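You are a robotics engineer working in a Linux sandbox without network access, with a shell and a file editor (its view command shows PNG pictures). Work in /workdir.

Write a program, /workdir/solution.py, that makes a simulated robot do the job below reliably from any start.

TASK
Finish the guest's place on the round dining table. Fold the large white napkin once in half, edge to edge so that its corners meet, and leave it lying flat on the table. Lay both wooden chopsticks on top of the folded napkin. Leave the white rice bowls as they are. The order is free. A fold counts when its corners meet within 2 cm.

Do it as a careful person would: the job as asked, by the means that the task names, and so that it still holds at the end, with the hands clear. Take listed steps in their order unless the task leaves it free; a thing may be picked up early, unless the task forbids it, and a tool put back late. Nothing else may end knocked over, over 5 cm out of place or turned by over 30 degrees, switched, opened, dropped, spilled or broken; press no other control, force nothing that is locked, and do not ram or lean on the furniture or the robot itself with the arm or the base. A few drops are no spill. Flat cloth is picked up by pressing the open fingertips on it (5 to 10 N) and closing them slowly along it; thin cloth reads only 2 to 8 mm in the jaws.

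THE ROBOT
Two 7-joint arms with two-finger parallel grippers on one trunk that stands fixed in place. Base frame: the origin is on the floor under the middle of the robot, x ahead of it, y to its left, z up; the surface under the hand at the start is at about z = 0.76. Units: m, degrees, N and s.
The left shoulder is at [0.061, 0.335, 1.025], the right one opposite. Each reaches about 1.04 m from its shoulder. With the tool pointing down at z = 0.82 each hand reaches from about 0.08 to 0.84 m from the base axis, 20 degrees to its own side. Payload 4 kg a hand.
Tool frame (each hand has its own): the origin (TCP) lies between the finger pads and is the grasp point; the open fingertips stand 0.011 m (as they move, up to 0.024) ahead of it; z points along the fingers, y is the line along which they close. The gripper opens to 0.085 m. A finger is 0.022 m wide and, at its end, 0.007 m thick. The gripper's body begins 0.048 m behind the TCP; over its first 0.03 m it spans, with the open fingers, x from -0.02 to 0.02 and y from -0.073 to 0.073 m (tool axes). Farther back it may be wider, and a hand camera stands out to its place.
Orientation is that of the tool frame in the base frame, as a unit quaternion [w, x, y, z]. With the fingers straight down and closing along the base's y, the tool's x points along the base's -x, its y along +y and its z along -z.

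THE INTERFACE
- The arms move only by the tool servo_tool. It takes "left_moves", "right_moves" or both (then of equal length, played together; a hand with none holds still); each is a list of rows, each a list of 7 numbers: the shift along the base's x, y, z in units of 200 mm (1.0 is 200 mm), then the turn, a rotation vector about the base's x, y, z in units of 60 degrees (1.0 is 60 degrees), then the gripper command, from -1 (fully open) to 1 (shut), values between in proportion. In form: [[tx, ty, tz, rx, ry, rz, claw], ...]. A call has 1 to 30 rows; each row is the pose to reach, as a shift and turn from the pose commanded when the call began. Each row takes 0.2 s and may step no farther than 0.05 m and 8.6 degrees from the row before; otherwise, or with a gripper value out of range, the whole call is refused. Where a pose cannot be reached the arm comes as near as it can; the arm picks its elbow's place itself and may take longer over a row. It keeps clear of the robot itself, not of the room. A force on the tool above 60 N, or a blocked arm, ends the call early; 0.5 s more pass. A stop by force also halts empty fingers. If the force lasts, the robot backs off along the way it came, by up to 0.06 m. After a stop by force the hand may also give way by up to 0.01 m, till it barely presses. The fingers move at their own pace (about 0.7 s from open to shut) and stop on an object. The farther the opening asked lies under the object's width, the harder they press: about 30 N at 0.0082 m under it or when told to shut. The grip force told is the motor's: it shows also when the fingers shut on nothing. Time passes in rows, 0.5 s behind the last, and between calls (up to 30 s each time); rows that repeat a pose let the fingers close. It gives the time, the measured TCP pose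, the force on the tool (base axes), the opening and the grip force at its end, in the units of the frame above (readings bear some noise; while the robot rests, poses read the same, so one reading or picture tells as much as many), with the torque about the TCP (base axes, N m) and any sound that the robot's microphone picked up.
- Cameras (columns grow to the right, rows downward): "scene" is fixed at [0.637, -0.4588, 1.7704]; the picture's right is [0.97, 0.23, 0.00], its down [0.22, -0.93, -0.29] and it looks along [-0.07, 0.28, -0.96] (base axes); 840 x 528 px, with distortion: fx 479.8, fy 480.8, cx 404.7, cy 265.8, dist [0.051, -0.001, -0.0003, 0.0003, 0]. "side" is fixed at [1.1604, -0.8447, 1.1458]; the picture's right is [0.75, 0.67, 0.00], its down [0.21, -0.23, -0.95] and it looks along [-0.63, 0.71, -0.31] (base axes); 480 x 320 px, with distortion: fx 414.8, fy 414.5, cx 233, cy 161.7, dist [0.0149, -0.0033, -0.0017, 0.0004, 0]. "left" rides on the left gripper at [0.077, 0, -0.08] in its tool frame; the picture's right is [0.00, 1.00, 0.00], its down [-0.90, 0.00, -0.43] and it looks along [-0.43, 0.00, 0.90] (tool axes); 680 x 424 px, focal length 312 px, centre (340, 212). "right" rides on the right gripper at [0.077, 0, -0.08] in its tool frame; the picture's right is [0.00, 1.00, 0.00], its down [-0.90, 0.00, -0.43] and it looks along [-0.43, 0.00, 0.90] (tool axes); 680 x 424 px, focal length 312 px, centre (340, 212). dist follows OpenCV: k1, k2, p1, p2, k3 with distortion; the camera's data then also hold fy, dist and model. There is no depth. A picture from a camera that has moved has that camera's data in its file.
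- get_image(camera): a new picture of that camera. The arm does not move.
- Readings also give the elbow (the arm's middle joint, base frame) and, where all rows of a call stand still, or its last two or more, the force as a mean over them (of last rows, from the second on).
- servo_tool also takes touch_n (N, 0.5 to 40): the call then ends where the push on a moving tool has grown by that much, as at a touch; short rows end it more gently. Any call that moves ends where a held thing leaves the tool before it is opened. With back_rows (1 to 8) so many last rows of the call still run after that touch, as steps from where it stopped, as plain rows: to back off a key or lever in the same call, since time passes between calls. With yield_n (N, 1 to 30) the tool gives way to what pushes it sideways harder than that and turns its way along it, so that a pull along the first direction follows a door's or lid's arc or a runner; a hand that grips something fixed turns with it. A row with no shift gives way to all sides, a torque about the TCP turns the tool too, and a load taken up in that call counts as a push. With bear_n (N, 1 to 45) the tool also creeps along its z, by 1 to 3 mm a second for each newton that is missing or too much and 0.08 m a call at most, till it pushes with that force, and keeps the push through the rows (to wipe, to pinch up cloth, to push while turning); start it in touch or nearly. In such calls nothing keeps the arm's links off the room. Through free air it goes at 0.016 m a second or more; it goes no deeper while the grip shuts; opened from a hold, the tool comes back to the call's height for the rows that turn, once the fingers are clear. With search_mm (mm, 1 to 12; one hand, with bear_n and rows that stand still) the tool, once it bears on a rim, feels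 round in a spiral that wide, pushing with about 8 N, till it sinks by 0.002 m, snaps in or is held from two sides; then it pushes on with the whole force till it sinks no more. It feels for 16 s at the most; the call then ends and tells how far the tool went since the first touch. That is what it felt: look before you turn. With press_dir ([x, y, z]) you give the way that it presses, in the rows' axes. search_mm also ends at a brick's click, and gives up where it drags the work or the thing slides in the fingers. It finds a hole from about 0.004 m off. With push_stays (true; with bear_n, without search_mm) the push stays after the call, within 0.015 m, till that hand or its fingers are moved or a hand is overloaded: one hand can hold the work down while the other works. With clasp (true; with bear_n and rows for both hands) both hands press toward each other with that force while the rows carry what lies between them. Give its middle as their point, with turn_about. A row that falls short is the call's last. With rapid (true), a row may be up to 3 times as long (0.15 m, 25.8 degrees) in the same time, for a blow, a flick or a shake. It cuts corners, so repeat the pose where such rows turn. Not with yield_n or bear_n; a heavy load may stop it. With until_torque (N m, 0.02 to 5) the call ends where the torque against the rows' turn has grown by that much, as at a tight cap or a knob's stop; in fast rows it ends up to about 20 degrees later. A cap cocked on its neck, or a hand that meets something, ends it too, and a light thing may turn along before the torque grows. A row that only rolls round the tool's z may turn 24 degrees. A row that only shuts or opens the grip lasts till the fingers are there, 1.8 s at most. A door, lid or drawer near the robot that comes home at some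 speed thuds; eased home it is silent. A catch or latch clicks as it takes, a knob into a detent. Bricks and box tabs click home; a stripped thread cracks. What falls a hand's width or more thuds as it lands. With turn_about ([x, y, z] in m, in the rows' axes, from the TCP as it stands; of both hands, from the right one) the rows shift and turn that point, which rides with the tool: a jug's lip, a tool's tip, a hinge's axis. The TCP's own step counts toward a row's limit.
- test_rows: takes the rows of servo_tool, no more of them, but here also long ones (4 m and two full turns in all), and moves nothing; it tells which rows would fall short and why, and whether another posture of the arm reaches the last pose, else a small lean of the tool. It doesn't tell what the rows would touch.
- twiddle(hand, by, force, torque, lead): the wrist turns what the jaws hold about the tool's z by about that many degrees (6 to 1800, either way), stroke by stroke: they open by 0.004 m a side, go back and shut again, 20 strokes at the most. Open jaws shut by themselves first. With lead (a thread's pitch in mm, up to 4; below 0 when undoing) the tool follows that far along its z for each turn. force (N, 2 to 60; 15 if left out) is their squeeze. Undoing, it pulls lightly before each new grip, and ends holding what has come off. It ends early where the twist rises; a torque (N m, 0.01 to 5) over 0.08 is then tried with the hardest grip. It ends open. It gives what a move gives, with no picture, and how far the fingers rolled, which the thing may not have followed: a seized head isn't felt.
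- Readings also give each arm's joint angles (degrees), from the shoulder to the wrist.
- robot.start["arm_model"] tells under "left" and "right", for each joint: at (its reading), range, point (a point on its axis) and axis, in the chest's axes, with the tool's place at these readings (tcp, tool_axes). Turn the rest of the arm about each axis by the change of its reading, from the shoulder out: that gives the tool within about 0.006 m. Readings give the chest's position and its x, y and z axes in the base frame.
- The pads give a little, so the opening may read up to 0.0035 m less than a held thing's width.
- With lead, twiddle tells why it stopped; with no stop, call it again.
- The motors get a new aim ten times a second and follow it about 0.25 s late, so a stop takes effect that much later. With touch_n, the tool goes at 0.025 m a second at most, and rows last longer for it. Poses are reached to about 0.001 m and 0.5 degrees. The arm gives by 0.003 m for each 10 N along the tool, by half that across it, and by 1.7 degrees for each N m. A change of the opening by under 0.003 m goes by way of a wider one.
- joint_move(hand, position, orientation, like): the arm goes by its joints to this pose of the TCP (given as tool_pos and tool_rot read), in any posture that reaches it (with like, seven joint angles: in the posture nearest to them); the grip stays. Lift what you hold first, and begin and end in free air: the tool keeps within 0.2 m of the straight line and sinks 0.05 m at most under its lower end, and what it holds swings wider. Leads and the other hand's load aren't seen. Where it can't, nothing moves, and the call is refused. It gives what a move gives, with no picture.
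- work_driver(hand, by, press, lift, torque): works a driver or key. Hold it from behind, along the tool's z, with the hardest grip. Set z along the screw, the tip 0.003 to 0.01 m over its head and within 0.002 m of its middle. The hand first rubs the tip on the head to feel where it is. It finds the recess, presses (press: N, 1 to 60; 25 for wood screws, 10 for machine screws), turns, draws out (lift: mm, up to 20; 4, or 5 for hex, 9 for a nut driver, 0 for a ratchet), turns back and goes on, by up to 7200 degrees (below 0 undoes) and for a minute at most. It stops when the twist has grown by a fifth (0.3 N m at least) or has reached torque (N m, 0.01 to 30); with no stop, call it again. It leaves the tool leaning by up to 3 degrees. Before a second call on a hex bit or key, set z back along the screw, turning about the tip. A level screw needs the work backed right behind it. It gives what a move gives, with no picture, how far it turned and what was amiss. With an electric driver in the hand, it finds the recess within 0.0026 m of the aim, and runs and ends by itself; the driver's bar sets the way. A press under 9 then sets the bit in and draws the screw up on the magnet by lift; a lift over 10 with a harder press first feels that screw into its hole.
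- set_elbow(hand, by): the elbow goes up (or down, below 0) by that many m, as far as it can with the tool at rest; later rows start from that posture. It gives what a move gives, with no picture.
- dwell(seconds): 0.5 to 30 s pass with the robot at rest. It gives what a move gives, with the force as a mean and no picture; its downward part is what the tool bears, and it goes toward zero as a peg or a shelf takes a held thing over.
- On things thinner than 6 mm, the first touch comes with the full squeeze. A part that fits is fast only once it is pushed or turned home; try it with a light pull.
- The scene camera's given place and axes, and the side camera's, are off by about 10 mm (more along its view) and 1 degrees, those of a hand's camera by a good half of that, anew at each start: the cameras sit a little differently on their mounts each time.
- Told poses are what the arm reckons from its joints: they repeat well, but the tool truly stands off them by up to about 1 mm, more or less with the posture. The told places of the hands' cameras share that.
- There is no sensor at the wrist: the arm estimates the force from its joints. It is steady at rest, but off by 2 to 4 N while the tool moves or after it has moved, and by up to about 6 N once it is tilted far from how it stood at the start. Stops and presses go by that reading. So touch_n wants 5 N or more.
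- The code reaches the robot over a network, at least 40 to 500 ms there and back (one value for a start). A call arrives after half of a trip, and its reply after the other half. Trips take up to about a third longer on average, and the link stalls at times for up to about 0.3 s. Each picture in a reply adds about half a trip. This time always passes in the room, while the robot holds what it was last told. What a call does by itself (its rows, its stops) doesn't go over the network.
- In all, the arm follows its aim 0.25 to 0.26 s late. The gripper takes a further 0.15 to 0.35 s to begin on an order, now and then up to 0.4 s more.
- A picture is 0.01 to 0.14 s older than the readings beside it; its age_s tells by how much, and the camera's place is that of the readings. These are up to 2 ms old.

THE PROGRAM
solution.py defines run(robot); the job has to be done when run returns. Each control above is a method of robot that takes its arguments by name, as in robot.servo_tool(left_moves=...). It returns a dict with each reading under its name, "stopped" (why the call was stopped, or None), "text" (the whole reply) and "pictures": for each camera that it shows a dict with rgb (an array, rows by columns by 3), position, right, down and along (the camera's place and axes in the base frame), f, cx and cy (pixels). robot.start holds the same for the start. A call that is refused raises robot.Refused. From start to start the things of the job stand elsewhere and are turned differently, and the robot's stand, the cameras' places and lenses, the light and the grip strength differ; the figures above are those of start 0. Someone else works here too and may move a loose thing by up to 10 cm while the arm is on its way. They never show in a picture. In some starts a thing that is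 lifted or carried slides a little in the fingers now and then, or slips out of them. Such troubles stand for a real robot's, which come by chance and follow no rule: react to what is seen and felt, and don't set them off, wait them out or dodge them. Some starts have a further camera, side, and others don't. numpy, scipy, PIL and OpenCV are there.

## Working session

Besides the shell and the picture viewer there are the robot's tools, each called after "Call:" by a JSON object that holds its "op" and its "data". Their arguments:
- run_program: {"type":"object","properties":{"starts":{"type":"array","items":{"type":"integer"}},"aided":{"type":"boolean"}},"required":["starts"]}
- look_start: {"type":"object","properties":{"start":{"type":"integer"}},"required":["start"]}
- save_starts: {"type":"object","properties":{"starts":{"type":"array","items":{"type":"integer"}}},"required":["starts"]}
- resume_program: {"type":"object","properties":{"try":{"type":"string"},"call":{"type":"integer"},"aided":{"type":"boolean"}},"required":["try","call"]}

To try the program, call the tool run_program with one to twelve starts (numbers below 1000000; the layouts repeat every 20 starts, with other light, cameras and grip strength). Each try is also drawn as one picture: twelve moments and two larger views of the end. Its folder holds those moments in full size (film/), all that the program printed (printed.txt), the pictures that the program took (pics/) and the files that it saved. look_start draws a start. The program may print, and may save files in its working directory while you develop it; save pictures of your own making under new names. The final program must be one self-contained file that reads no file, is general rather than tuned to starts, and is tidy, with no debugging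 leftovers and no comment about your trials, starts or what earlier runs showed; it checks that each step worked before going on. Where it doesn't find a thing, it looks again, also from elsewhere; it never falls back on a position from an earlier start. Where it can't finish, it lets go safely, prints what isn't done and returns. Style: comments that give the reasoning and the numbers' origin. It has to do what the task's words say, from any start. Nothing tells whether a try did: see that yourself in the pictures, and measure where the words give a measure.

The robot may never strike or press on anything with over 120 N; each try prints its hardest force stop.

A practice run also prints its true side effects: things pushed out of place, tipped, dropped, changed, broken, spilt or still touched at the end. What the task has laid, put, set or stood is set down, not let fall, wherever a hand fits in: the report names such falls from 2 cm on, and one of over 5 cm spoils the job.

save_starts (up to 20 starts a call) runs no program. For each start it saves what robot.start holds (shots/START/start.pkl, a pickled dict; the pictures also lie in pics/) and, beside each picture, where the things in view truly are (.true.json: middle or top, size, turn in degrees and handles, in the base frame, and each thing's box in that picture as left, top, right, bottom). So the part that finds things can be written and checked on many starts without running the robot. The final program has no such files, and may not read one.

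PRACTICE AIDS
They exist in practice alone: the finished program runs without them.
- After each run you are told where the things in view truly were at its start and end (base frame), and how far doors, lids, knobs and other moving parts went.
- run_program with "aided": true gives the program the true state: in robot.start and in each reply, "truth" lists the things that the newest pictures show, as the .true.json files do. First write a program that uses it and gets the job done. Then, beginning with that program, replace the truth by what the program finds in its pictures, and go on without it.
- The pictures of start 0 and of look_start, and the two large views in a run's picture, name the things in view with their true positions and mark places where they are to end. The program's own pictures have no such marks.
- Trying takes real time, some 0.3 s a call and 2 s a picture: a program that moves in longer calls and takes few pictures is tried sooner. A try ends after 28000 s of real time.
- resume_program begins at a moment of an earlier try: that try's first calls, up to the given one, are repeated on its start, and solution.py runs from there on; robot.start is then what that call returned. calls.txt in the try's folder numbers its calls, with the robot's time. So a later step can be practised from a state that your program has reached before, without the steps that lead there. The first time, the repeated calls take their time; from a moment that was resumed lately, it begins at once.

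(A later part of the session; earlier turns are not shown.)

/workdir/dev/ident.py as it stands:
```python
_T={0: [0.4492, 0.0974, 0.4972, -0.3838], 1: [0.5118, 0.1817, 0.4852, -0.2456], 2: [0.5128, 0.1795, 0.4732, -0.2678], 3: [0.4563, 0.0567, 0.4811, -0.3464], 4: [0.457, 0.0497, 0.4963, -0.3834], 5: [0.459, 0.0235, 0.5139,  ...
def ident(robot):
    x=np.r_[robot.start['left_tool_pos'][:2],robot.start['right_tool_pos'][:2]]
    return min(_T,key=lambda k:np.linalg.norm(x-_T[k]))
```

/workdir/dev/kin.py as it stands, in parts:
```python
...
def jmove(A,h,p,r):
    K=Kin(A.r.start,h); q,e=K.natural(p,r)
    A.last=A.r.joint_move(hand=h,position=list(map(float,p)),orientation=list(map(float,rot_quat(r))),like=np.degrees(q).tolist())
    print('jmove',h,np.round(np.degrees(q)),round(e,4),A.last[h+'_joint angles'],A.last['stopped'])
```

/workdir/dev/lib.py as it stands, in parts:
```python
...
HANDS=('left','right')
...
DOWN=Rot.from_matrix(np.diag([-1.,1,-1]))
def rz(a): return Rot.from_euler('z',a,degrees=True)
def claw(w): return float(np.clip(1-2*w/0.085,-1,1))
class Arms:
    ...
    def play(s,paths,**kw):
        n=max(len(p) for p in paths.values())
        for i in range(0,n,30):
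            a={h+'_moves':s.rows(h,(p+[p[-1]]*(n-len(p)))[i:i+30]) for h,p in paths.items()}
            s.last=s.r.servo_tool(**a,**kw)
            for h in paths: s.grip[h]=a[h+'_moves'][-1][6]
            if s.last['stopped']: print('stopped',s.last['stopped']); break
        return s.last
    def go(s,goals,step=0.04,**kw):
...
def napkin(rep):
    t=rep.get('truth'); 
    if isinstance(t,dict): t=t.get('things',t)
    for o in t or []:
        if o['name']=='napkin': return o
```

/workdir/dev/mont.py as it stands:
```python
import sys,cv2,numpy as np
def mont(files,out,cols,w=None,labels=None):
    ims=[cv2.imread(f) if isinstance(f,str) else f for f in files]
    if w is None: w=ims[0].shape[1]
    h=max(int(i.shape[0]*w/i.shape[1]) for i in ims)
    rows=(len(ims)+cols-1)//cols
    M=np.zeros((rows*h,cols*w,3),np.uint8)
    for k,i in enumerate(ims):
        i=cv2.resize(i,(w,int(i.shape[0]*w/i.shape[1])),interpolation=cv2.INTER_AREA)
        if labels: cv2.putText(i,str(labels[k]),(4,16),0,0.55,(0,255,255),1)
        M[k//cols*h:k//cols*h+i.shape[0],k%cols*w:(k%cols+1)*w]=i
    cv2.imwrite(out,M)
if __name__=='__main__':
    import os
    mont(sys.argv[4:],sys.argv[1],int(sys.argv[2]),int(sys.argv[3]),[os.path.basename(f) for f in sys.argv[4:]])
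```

```bash
cd /workdir; for D in runs/006*; do echo == $D; ls $D | tr '\n' ' '; echo; grep -E '^(variant|tilt|stopped|apex|down top|open top|plowed|raised|up top|end top|jmove)' $D/printed.txt | cut -c1-150; grep -E '^(pinch t |lift t|down t )' $D/printed.txt | sed -E 's/F \[[^]]*\]//g'; done
```

```text
== runs/006_start0
calls.txt film film.png log.pkl pics printed.txt solution.py 
jmove left [  10.   18.    0.   71.   -0.   91. -100.] 0.0 [12.6, 18.4, 3.6, 70.6, -1.1, 91.1, -99.3] None
jmove right [-24.  33.   0.  48.  -0.  99. -66.] 0.0 [-23.3, 32.6, 2.1, 48.2, -0.9, 99.2, -65.1] None
variant 0.02 0.01 0.003 0.0
apex top 0.883 open 0.56 L [-0.152 -0.005  0.112] R [-0.153 -0.007  0.115] far [0.794 0.101 0.761] [ 0.757 -0.166  0.761]
tilt -18
down top 0.776 open 0.46 L [-0.033 -0.002  0.003] R [-0.025 -0.002  0.007] far [0.797 0.099 0.761] [ 0.757 -0.166  0.761]
open top 0.777 open 0.46 L [-0.043 -0.     0.006] R [-0.028 -0.003  0.008] far [0.797 0.099 0.761] [ 0.757 -0.167  0.761]
plowed top 0.78 open 0.49 L [-0.012  0.     0.002] R [ 0.001 -0.001  0.008] far [0.798 0.099 0.761] [ 0.757 -0.167  0.761]
raised top 0.774 open 0.49 L [-0.003  0.002  0.008] R [-0.001 -0.001  0.01 ] far [0.797 0.099 0.761] [ 0.757 -0.167  0.761]
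up top 0.772 open 0.5 L [-0.004 -0.004  0.004] R [-0.001 -0.002  0.01 ] far [0.803 0.101 0.761] [ 0.757 -0.167  0.761]
end top 0.772 open 0.5 L [-0.004 -0.004  0.004] R [-0.001 -0.002  0.01 ] far [0.803 0.101 0.761] [ 0.757 -0.167  0.761]
pinch t 34.0 | left [0.5909, 0.1153, 0.7854]  w 0.0015 g 29.7 | right [0.5499, -0.1239, 0.785]  w 0.0015 g 29.7 []
lift t 37.0 | left [0.5863, 0.1165, 0.8958]  w 0.0015 g 29.6 | right [0.5457, -0.1262, 0.8943]  w 0.0015 g 30.0 []
lift t 38.7 | left [0.6483, 0.1067, 0.8992]  w 0.0015 g 29.6 | right [0.6075, -0.1352, 0.9005]  w 0.0015 g 30.3 []
down t 46.1 | left [0.761, 0.0917, 0.7919]  w 0.0015 g 30.4 | right [0.7275, -0.1481, 0.7911]  w 0.0015 g 29.4 []
== runs/006_start1
calls.txt film film.png log.pkl pics printed.txt solution.py 
jmove left [  10.   18.    0.   71.   -0.   91. -100.] 0.0 [11.1, 18.4, 1.3, 70.6, -0.3, 90.9, -99.6] None
jmove right [-24.  33.   0.  48.  -0.  99. -66.] 0.0 [-24.4, 32.7, 0.2, 48.0, -0.4, 99.4, -65.4] None
variant 0.02 0.013 0.003 0.0
apex top 0.883 open 0.56 L [-0.152  0.006  0.108] R [-0.153  0.002  0.11 ] far [0.747 0.144 0.761] [ 0.703 -0.124  0.761]
tilt -8
down top 0.776 open 0.47 L [-0.033  0.001  0.001] R [-0.033 -0.002  0.002] far [0.747 0.143 0.761] [ 0.703 -0.123  0.761]
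open top 0.778 open 0.47 L [-0.04   0.003  0.005] R [-0.038 -0.004  0.004] far [0.747 0.144 0.761] [ 0.703 -0.124  0.761]
plowed top 0.775 open 0.47 L [-0.022  0.003  0.008] R [-0.014 -0.005  0.012] far [0.749 0.143 0.761] [ 0.708 -0.122  0.76 ]
raised top 0.776 open 0.47 L [-0.025  0.003  0.009] R [-0.023 -0.006  0.009] far [0.749 0.143 0.761] [ 0.707 -0.123  0.761]
up top 0.775 open 0.47 L [-0.026  0.003  0.01 ] R [-0.024 -0.006  0.008] far [0.749 0.144 0.761] [ 0.706 -0.123  0.761]
end top 0.775 open 0.47 L [-0.026  0.003  0.01 ] R [-0.024 -0.006  0.008] far [0.749 0.144 0.761] [ 0.706 -0.123  0.761]
pinch t 53.8 | left [0.5429, 0.1649, 0.7853]  w 0.0015 g 28.3 | right [0.5019, -0.0741, 0.7852]  w 0.0028 g 5.0 []
lift t 57.5 | left [0.5407, 0.1652, 0.8957]  w 0.0015 g 27.7 | right [0.4999, -0.0772, 0.8955]  w 0.0015 g 27.6 []
lift t 59.5 | left [0.6008, 0.1571, 0.8993]  w 0.0015 g 27.9 | right [0.5602, -0.0857, 0.8994]  w 0.0015 g 27.7 []
down t 70.2 | left [0.7151, 0.1349, 0.7925]  w 0.0015 g 27.7 | right [0.6751, -0.1054, 0.7925]  w 0.0015 g 27.7 []
== runs/006_start2
calls.txt film film.png log.pkl pics printed.txt solution.py 
jmove left [  10.   18.    0.   71.   -0.   91. -100.] 0.0 [11.7, 18.4, 2.4, 70.7, -0.8, 91.0, -99.4] None
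jmove right [-24.  33.   0.  48.  -0.  99. -66.] 0.0 [-24.5, 32.6, -0.6, 48.2, 0.5, 99.2, -66.0] None
variant 0.016 0.009 0.003 0.0
apex top 0.882 open 0.58 L [-0.16   0.005  0.111] R [-0.154  0.002  0.114] far [0.752 0.141 0.761] [ 0.705 -0.125  0.761]
tilt -8
down top 0.776 open 0.47 L [-0.025 -0.002  0.004] R [-0.021 -0.001  0.008] far [0.752 0.14  0.761] [ 0.705 -0.125  0.761]
open top 0.777 open 0.47 L [-0.032 -0.001  0.004] R [-0.022 -0.003  0.012] far [0.752 0.141 0.761] [ 0.705 -0.125  0.761]
plowed top 0.773 open 0.5 L [-0.018 -0.003  0.005] R [-0.    -0.004  0.005] far [0.769 0.137 0.761] [ 0.705 -0.125  0.761]
raised top 0.775 open 0.5 L [-0.02  -0.003  0.012] R [-0.004 -0.004  0.008] far [0.768 0.137 0.761] [ 0.704 -0.126  0.761]
up top 0.775 open 0.5 L [-0.02  -0.005  0.007] R [-0.001 -0.004  0.005] far [0.768 0.137 0.761] [ 0.703 -0.126  0.761]
end top 0.775 open 0.5 L [-0.02  -0.005  0.007] R [-0.001 -0.004  0.005] far [0.768 0.137 0.761] [ 0.703 -0.126  0.761]
pinch t 46.2 | left [0.5395, 0.1652, 0.7851]  w 0.001 g 27.9 | right [0.4989, -0.0747, 0.7848]  w 0.0018 g 27.6 []
lift t 49.5 | left [0.5359, 0.1659, 0.8955]  w 0.0007 g 27.7 | right [0.4956, -0.0759, 0.8963]  w 0.0018 g 27.5 []
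lift t 51.2 | left [0.5973, 0.1578, 0.8995]  w 0.0007 g 27.9 | right [0.556, -0.085, 0.8994]  w 0.0018 g 28.5 []
down t 59.0 | left [0.7248, 0.1311, 0.7931]  w 0.0003 g 28.1 | right [0.6824, -0.108, 0.7933]  w 0.0018 g 27.0 []
== runs/006_start3
calls.txt film film.png log.pkl pics printed.txt solution.py 
jmove left [  10.   18.    0.   71.   -0.   91. -100.] 0.0 [11.2, 18.5, 1.5, 70.5, -0.3, 91.2, -99.9] None
jmove right [-24.  33.   0.  48.  -0.  99. -66.] 0.0 [-23.5, 32.4, 2.1, 48.6, -1.2, 98.8, -65.1] None
variant 0.025 0.013 0.002 0.0
apex top 0.883 open 0.56 L [-0.158 -0.005  0.111] R [-0.15   0.002  0.114] far [0.747 0.095 0.761] [ 0.703 -0.173  0.761]
tilt -10
down top 0.777 open 0.48 L [-0.042 -0.01   0.005] R [-0.032 -0.002  0.007] far [0.747 0.095 0.761] [ 0.703 -0.173  0.761]
open top 0.778 open 0.48 L [-0.048 -0.002  0.002] R [-0.039 -0.006  0.011] far [0.747 0.095 0.761] [ 0.703 -0.173  0.761]
plowed top 0.784 open 0.47 L [-0.018 -0.003  0.008] R [ 0.    -0.003  0.011] far [0.766 0.09  0.761] [ 0.71  -0.173  0.761]
raised top 0.776 open 0.47 L [-0.023  0.001  0.013] R [-0.009 -0.004  0.015] far [0.765 0.091 0.761] [ 0.71  -0.174  0.761]
up top 0.773 open 0.47 L [-0.021 -0.001  0.01 ] R [-0.009 -0.003  0.01 ] far [0.766 0.092 0.761] [ 0.713 -0.174  0.761]
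end top 0.773 open 0.47 L [-0.021 -0.001  0.01 ] R [-0.009 -0.003  0.01 ] far [0.766 0.092 0.761] [ 0.713 -0.174  0.761]
pinch t 46.5 | left [0.543, 0.1147, 0.7851]  w 0.0016 g 35.7 | right [0.5034, -0.1256, 0.7851]  w 0.0068 g 13.4 []
lift t 49.9 | left [0.5405, 0.1156, 0.8967]  w 0.0016 g 35.6 | right [0.4988, -0.1268, 0.8959]  w 0.0068 g 12.8 []
lift t 51.7 | left [0.6012, 0.1067, 0.8993]  w 0.0016 g 36.1 | right [0.5601, -0.1346, 0.8993]  w 0.0068 g 12.8 []
down t 60.1 | left [0.7114, 0.0858, 0.7924]  w 0.0016 g 35.6 | right [0.6716, -0.155, 0.7924]  w 0.0068 g 12.4 []
== runs/006_start5
calls.txt film film.png log.pkl pics printed.txt solution.py 
jmove left [  10.   18.    0.   71.   -0.   91. -100.] 0.0 [11.2, 18.3, 1.6, 70.8, -0.5, 90.9, -99.4] None
jmove right [-24.  33.   0.  48.  -0.  99. -66.] 0.0 [-22.9, 32.7, 3.2, 47.9, -1.6, 99.5, -64.6] None
variant 0.02 0.007 0.002 0.005
apex top 0.883 open 0.57 L [-0.155  0.007  0.114] R [-0.152  0.001  0.114] far [0.749 0.092 0.761] [ 0.702 -0.174  0.761]
tilt -10
down top 0.783 open 0.47 L [-0.021 -0.001  0.008] R [-0.021 -0.001  0.008] far [0.749 0.093 0.761] [ 0.702 -0.174  0.761]
open top 0.772 open 0.49 L [-0.012  0.001  0.01 ] R [-0.011 -0.004  0.008] far [0.749 0.093 0.761] [ 0.702 -0.174  0.761]
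plowed top 0.771 open 0.51 L [0.007 0.002 0.007] R [ 0.003 -0.003  0.007] far [0.749 0.092 0.761] [ 0.707 -0.175  0.76 ]
raised top 0.771 open 0.5 L [0.004 0.003 0.009] R [-0.002 -0.003  0.008] far [0.749 0.092 0.761] [ 0.707 -0.175  0.761]
up top 0.771 open 0.5 L [0.004 0.002 0.008] R [-0.001 -0.004  0.008] far [0.749 0.093 0.761] [ 0.708 -0.175  0.761]
end top 0.771 open 0.5 L [0.004 0.002 0.008] R [-0.001 -0.004  0.008] far [0.749 0.093 0.761] [ 0.708 -0.175  0.761]
pinch t 38.9 | left [0.5382, 0.1147, 0.7846]  w 0.0016 g 33.7 | right [0.4978, -0.1232, 0.7849]  w 0.0016 g 33.6 []
lift t 42.1 | left [0.5332, 0.1166, 0.896]  w 0.0016 g 34.3 | right [0.4919, -0.1255, 0.8955]  w 0.0016 g 33.2 []
lift t 43.9 | left [0.595, 0.1075, 0.8986]  w 0.0016 g 34.0 | right [0.555, -0.1347, 0.8995]  w 0.0016 g 33.5 []
down t 52.5 | left [0.7218, 0.0816, 0.7927]  w 0.0016 g 33.8 | right [0.6793, -0.1566, 0.7927]  w 0.0016 g 34.3 []
== runs/006_start6
calls.txt film film.png log.pkl pics printed.txt solution.py 
jmove left [  10.   18.    0.   71.   -0.   91. -100.] 0.0 [12.1, 18.3, 2.7, 70.7, -0.7, 90.9, -99.4] None
jmove right [-24.  33.   0.  48.  -0.  99. -66.] 0.0 [-23.9, 32.5, 1.2, 48.4, -0.9, 99.1, -65.0] None
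variant 0.02 0.01 0.002 0.005
apex top 0.882 open 0.56 L [-0.153 -0.001  0.11 ] R [-0.149 -0.     0.114] far [0.795 0.147 0.761] [ 0.752 -0.12   0.761]
tilt -14
down top 0.775 open 0.46 L [-0.03  -0.002  0.001] R [-0.023  0.002  0.006] far [0.795 0.147 0.761] [ 0.752 -0.12   0.761]
open top 0.778 open 0.47 L [-0.037  0.002  0.005] R [-0.029 -0.003  0.011] far [0.795 0.147 0.761] [ 0.752 -0.12   0.761]
plowed top 0.778 open 0.46 L [-0.014 -0.004  0.016] R [-0.005 -0.001  0.015] far [0.816 0.14  0.761] [ 0.767 -0.122  0.761]
raised top 0.779 open 0.46 L [-0.015  0.001  0.014] R [-0.018 -0.004  0.016] far [0.815 0.142 0.761] [ 0.766 -0.122  0.761]
up top 0.776 open 0.46 L [-0.016  0.001  0.015] R [-0.021 -0.004  0.01 ] far [0.815 0.144 0.761] [ 0.768 -0.121  0.761]
end top 0.776 open 0.46 L [-0.016  0.001  0.015] R [-0.021 -0.004  0.01 ] far [0.815 0.144 0.761] [ 0.768 -0.121  0.761]
pinch t 44.1 | left [0.5916, 0.1653, 0.7854]  w 0.0017 g 38.4 | right [0.5503, -0.0755, 0.7853]  w 0.0037 g 4.0 []
lift t 46.9 | left [0.5865, 0.1663, 0.8954]  w 0.0017 g 38.9 | right [0.5462, -0.0762, 0.8949]  w 0.0017 g 38.3 []
lift t 48.7 | left [0.6477, 0.1558, 0.8999]  w 0.0017 g 38.7 | right [0.6067, -0.0853, 0.8996]  w 0.0017 g 38.7 []
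down t 57.0 | left [0.7628, 0.138, 0.7918]  w 0.0017 g 39.0 | right [0.7246, -0.102, 0.7915]  w 0.0017 g 38.6 []
== runs/006_start7
calls.txt film film.png log.pkl pics printed.txt solution.py 
jmove left [  10.   18.    0.   71.   -0.   91. -100.] 0.0 [11.2, 18.4, 1.4, 70.5, -0.1, 91.2, -99.7] None
jmove right [-24.  33.   0.  48.  -0.  99. -66.] 0.0 [-23.4, 32.6, 2.1, 48.1, -1.3, 99.3, -65.0] None
variant 0.02 0.01 0.004 0.005
apex top 0.882 open 0.57 L [-0.153 -0.004  0.109] R [-0.155 -0.007  0.114] far [0.746 0.153 0.761] [ 0.709 -0.115  0.761]
tilt -6
down top 0.775 open 0.47 L [-0.033  0.     0.002] R [-0.024 -0.001  0.007] far [0.748 0.151 0.761] [ 0.709 -0.115  0.761]
open top 0.779 open 0.47 L [-0.037  0.004  0.01 ] R [-0.026 -0.003  0.012] far [0.748 0.151 0.761] [ 0.709 -0.115  0.761]
plowed top 0.773 open 0.5 L [0.002 0.003 0.   ] R [ 0.005 -0.     0.001] far [0.748 0.151 0.761] [ 0.708 -0.115  0.761]
raised top 0.772 open 0.49 L [0.001 0.003 0.005] R [ 0.001 -0.001  0.007] far [0.748 0.151 0.761] [ 0.708 -0.115  0.761]
up top 0.772 open 0.49 L [0.002 0.003 0.004] R [ 0.002 -0.001  0.005] far [0.747 0.152 0.761] [ 0.708 -0.116  0.761]
end top 0.772 open 0.49 L [0.002 0.003 0.004] R [ 0.002 -0.001  0.005] far [0.747 0.152 0.761] [ 0.708 -0.116  0.761]
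pinch t 39.2 | left [0.5402, 0.1645, 0.7854]  w 0.0016 g 36.7 | right [0.4982, -0.0749, 0.7855]  w 0.0016 g 37.4 []
lift t 41.6 | left [0.5366, 0.1666, 0.8966]  w 0.0016 g 36.4 | right [0.4972, -0.0764, 0.8961]  w 0.0016 g 36.7 []
lift t 43.2 | left [0.5986, 0.1568, 0.8994]  w 0.0016 g 37.1 | right [0.5573, -0.0852, 0.9]  w 0.0016 g 36.9 []
down t 49.2 | left [0.7167, 0.1421, 0.7931]  w 0.0016 g 36.9 | right [0.6849, -0.0971, 0.793]  w 0.0016 g 37.1 []
== runs/006_start8
calls.txt film film.png log.pkl pics printed.txt solution.py 
jmove left [  10.   18.    0.   71.   -0.   91. -100.] 0.0 [11.0, 18.4, 1.3, 70.6, -0.3, 91.0, -99.5] None
jmove right [-24.  33.   0.  48.  -0.  99. -66.] 0.0 [-23.2, 32.5, 2.2, 48.4, -0.9, 99.1, -65.1] None
variant 0.025 0.016 0.003 0.005
apex top 0.885 open 0.53 L [-0.144 -0.006  0.103] R [-0.148 -0.007  0.109] far [0.74  0.151 0.761] [ 0.702 -0.118  0.761]
tilt -6
down top 0.778 open 0.47 L [-0.046 -0.006  0.003] R [-0.037 -0.005  0.001] far [0.74  0.151 0.761] [ 0.702 -0.118  0.761]
open top 0.778 open 0.47 L [-0.047  0.     0.003] R [-0.042 -0.005  0.007] far [0.74  0.151 0.761] [ 0.702 -0.118  0.761]
plowed top 0.779 open 0.49 L [-0.037  0.     0.004] R [0.    0.005 0.015] far [0.766 0.143 0.761] [ 0.717 -0.12   0.761]
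raised top 0.782 open 0.5 L [-0.031  0.     0.021] R [0.003 0.001 0.014] far [0.765 0.144 0.761] [ 0.717 -0.12   0.761]
up top 0.779 open 0.5 L [-0.037 -0.004  0.018] R [0.004 0.001 0.014] far [0.765 0.145 0.761] [ 0.716 -0.12   0.761]
end top 0.779 open 0.5 L [-0.037 -0.004  0.018] R [0.004 0.001 0.014] far [0.765 0.145 0.761] [ 0.716 -0.12   0.761]
pinch t 42.0 | left [0.5463, 0.1642, 0.7848]  w 0.0068 g 3.2 | right [0.5048, -0.0759, 0.7853]  w 0.0016 g 23.4 []
lift t 44.8 | left [0.5426, 0.1652, 0.8962]  w 0.002 g 23.3 | right [0.5026, -0.0774, 0.8972]  w 0.0016 g 23.9 []
lift t 46.5 | left [0.6052, 0.1561, 0.8997]  w 0.002 g 23.1 | right [0.5634, -0.086, 0.9002]  w 0.0016 g 23.7 []
down t 53.2 | left [0.7027, 0.1423, 0.7925]  w 0.002 g 23.2 | right [0.6691, -0.0986, 0.7928]  w 0.0016 g 23.5 []
```

```bash
cd /workdir; cat > dev/strip.py <<'E'
import pickle,cv2,sys,numpy as np
from mont import *
def strip(items,tags,out,w=320,box=(200,170,280,200)):
    ims=[];lab=[]
    x,y,W,H=box
    for d,h in items:
        st,log=pickle.load(open(d+'/log.pkl','rb'))
        for t in tags:
            r=[r for tag,cam,r in log if tag==t and cam==h][-1]
            i=r['pictures'][h]['rgb'][y:y+H,x:x+W,::-1]
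            if h=='right': i=i[:,::-1]
            i=cv2.resize(np.ascontiguousarray(i),(w,w*H//W),interpolation=cv2.INTER_CUBIC)
            ims.append(cv2.convertScaleAbs(i,alpha=230/np.percentile(i,99))); lab.append(f'{d[-7:]} {h[0]} {t}')
    mont(ims,out,len(tags),w,lab)
E
cd dev; python3 -c "
from strip import *
strip([('../runs/006_start%d'%s,h) for s,h in ((1,'left'),(1,'right'),(2,'left'),(3,'left'),(6,'left'),(6,'right'),(5,'left'),(7,'left'))],['pinch','down','open','plowed','raised','up'],'m1.png')"
```

```text
(no output)
```

View /workdir/dev/m1.png

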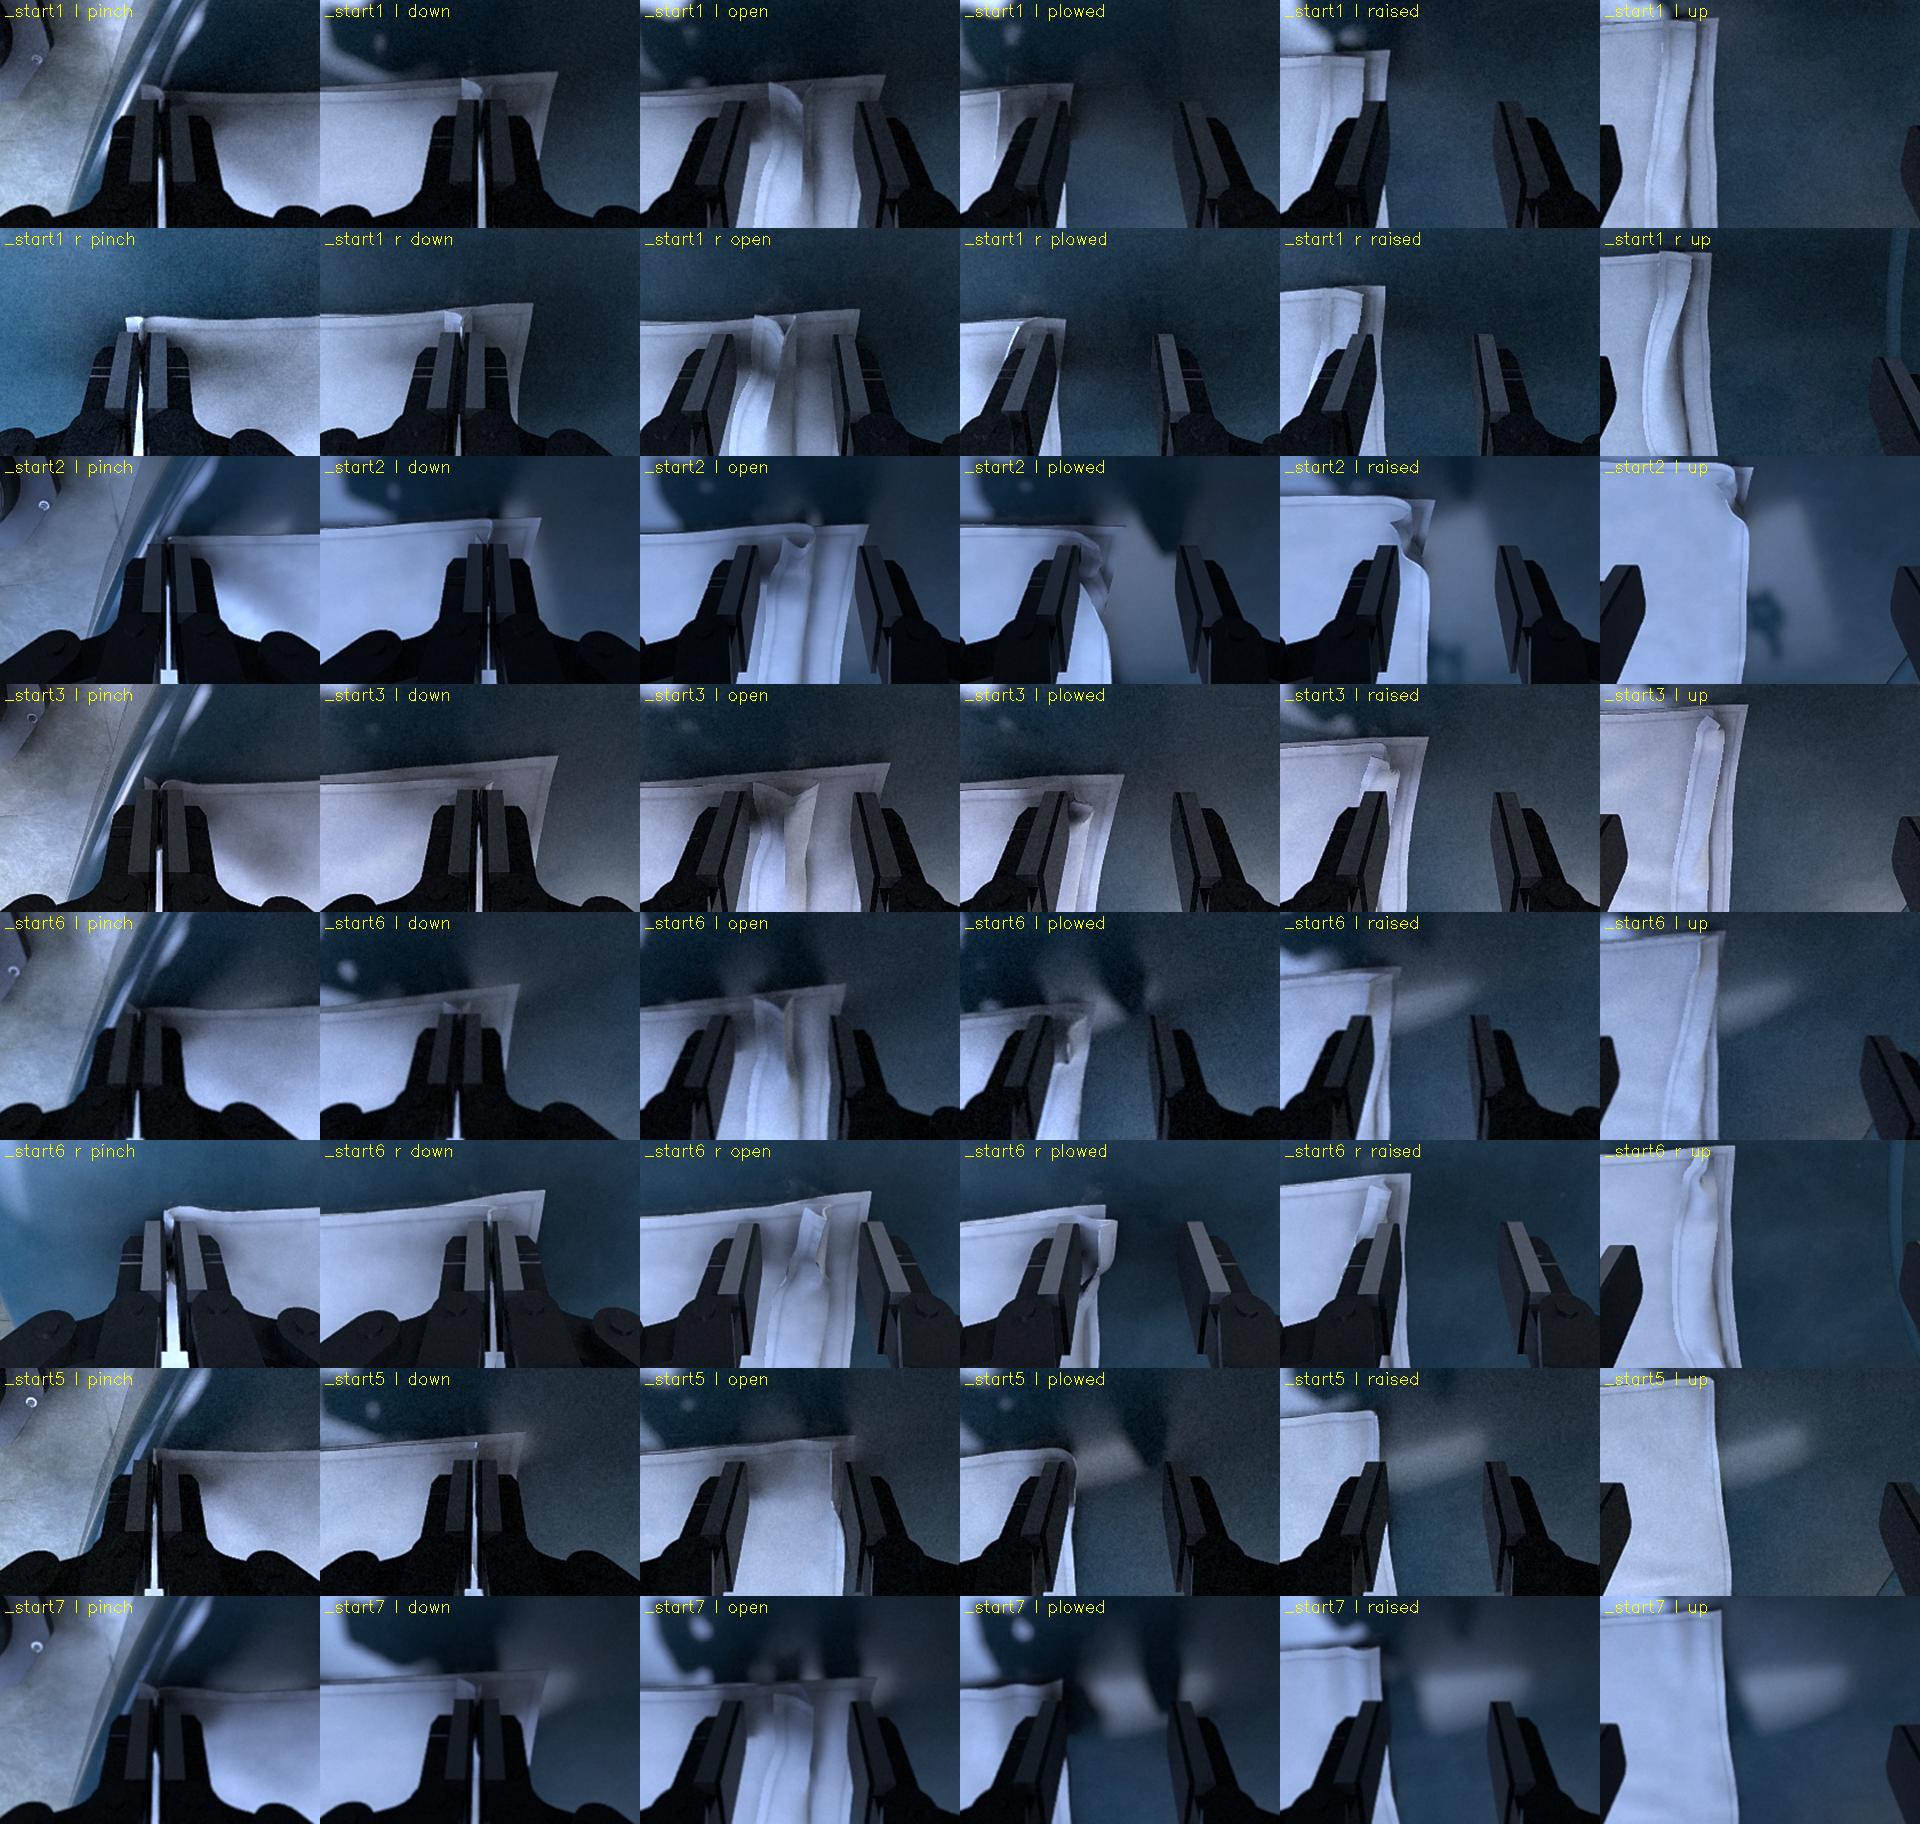

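```bash
cd /workdir; cat > dev/e6.py <<'E'
SH={'left':np.array([0.061,0.335,1.025]),'right':np.array([0.061,-0.335,1.025])}
def ahead(w): return 0.011+np.sqrt(0.0575**2-(0.037-(0.0854-w)/2)**2)-0.044
_out=open('out.txt','w')
def print(*a): _out.write(' '.join(map(str,a))+'\n'); _out.flush()
def run(robot):
    A=Arms(robot); k=ident(robot); log=[]
    def state(tag):
        n=napkin(A.last); c=np.array(n['own_corners']); s=f"{tag:6s} top {n['top_z']} open {n['lies_open']}"
        for h,i,j,sg in (('left',1,0,-1),('right',2,3,1)):
            p,r=A.pose(h); tip=p+0.024*r.apply([0,0,1]); B=np.array([u,sg*v,[0,0,1]])*1000
            s+=f" | {h[0]} gap {np.round(B@(c[i]-c[j])).astype(int)} rel-tip {np.round(B@(c[i]-tip)).astype(int)} w {A.last[h+'_gripper_width']*1000:.1f} g {A.last[h+'_grip_force']:.0f}"
        print(s); return c
    def pics(tag,cams=HANDS):
        for cam in cams:
            r=robot.get_image(camera=cam); log.append((tag,cam,r))
        A.last=r
        return state(tag)
    fr,fl,nl,nr=np.array(napkin(robot.start)['corners'])
    u=(fr-nr); u/=np.linalg.norm(u); v=np.array([-u[1],u[0],0])
    yaw=np.degrees(np.arctan2(u[1],u[0]))
    V=dict(phi=0,W=20,G=17,B=14,turn=0,F=7,n=4,t0=0,short=None); V.update(VAR[k]); print('variant',V)
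    phi,W,G,B=V['phi'],V['W']/1000,V['G']/1000,V['B']/1000
    SG={'left':-1,'right':1}; near={'left':nl,'right':nr}
    def pose(h,xy,z,tilt,f=0,g=None):
        r=Rot.from_rotvec(v*np.radians(tilt))*rz(yaw+SG[h]*(90+phi-f*V['turn']))*DOWN
        return np.array([xy[0],xy[1],0.761+z])-0.024*r.apply([0,0,1]),r,g
    P0={}
    for h in HANDS:
        c=np.cos(np.radians(phi))*u+np.sin(np.radians(phi))*SG[h]*v; t=-np.sin(np.radians(phi))*u+np.cos(np.radians(phi))*SG[h]*v
        P0[h]=near[h]+(G-W/2)*c+B*t
    for h in HANDS: jmove(A,h,*pose(h,P0[h],0.15,0)[:2])
    t0=V['t0']
    A.go({h:pose(h,P0[h],0.02,t0,0,claw(W)) for h in HANDS})
    A.go({h:pose(h,P0[h],0.004,t0,0,claw(W)) for h in HANDS})
    A.play({h:[(*A.pose(h),claw(W))]*5 for h in HANDS},bear_n=V['F'])
    A.play({h:[(*A.pose(h),g) for g in list(np.linspace(claw(W),1,V['n']+1))[1:]+[1]] for h in HANDS},bear_n=V['F'])
    state('pinch')
    A.go({h:pose(h,P0[h],0.115,0,0.3) for h in HANDS},step=0.02); pics('lift')
    A.go({h:pose(h,P0[h]+0.06*u,0.115,0,0.5) for h in HANDS},step=0.02)
    c=state('apex'); far={'left':c[0],'right':c[3]}
    P1={h:far[h]+((P0[h]-near[h])@v)*v-((P0[h]-near[h])@u+(W/2)*np.cos(np.radians(phi))+0.002)*u for h in HANDS}
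    tilt=0
    while any(np.linalg.norm(pose(h,far[h],0.0,tilt)[0]-0.3095*pose(h,far[h],0,tilt)[1].apply([0,0,1])-SH[h])>0.70 for h in HANDS): tilt-=2
    for back,z,t in ((0.10,0.11,0.5),(0.055,0.085,0.8),(0.02,0.04,1)):
        A.go({h:pose(h,P1[h]-back*u,z,tilt*t,t) for h in HANDS},step=0.02)
    A.go({h:pose(h,P1[h],0.008,tilt,1) for h in HANDS},step=0.01); pics('down')
    A.go({h:(*A.pose(h),claw(0.035)) for h in HANDS}); pics('open')
    A.go({h:pose(h,P1[h],0.05,tilt,1) for h in HANDS},step=0.02); pics('up')
    pickle.dump((robot.start,log),open('log.pkl','wb'))
E
cat > dev/var.py <<'E'
VAR={1:dict(G=17),2:dict(G=15),3:dict(G=17,W=30),5:dict(G=17,B=9),7:dict(G=19,W=26),8:dict(G=15,W=17),
9:dict(phi=45,G=22,W=26,B=0,turn=90),10:dict(phi=45,G=28,W=30,B=0,turn=90),11:dict(phi=25,G=22,W=24,B=4,turn=50),
12:dict(phi=90,G=23,W=20,B=5),13:dict(phi=90,G=23,W=20,B=2),14:dict(phi=45,G=22,W=26,B=0,turn=30)}
E
cat dev/lib.py dev/kin.py dev/ident.py dev/var.py dev/e6.py > solution.py
```

```text
(no output)
```

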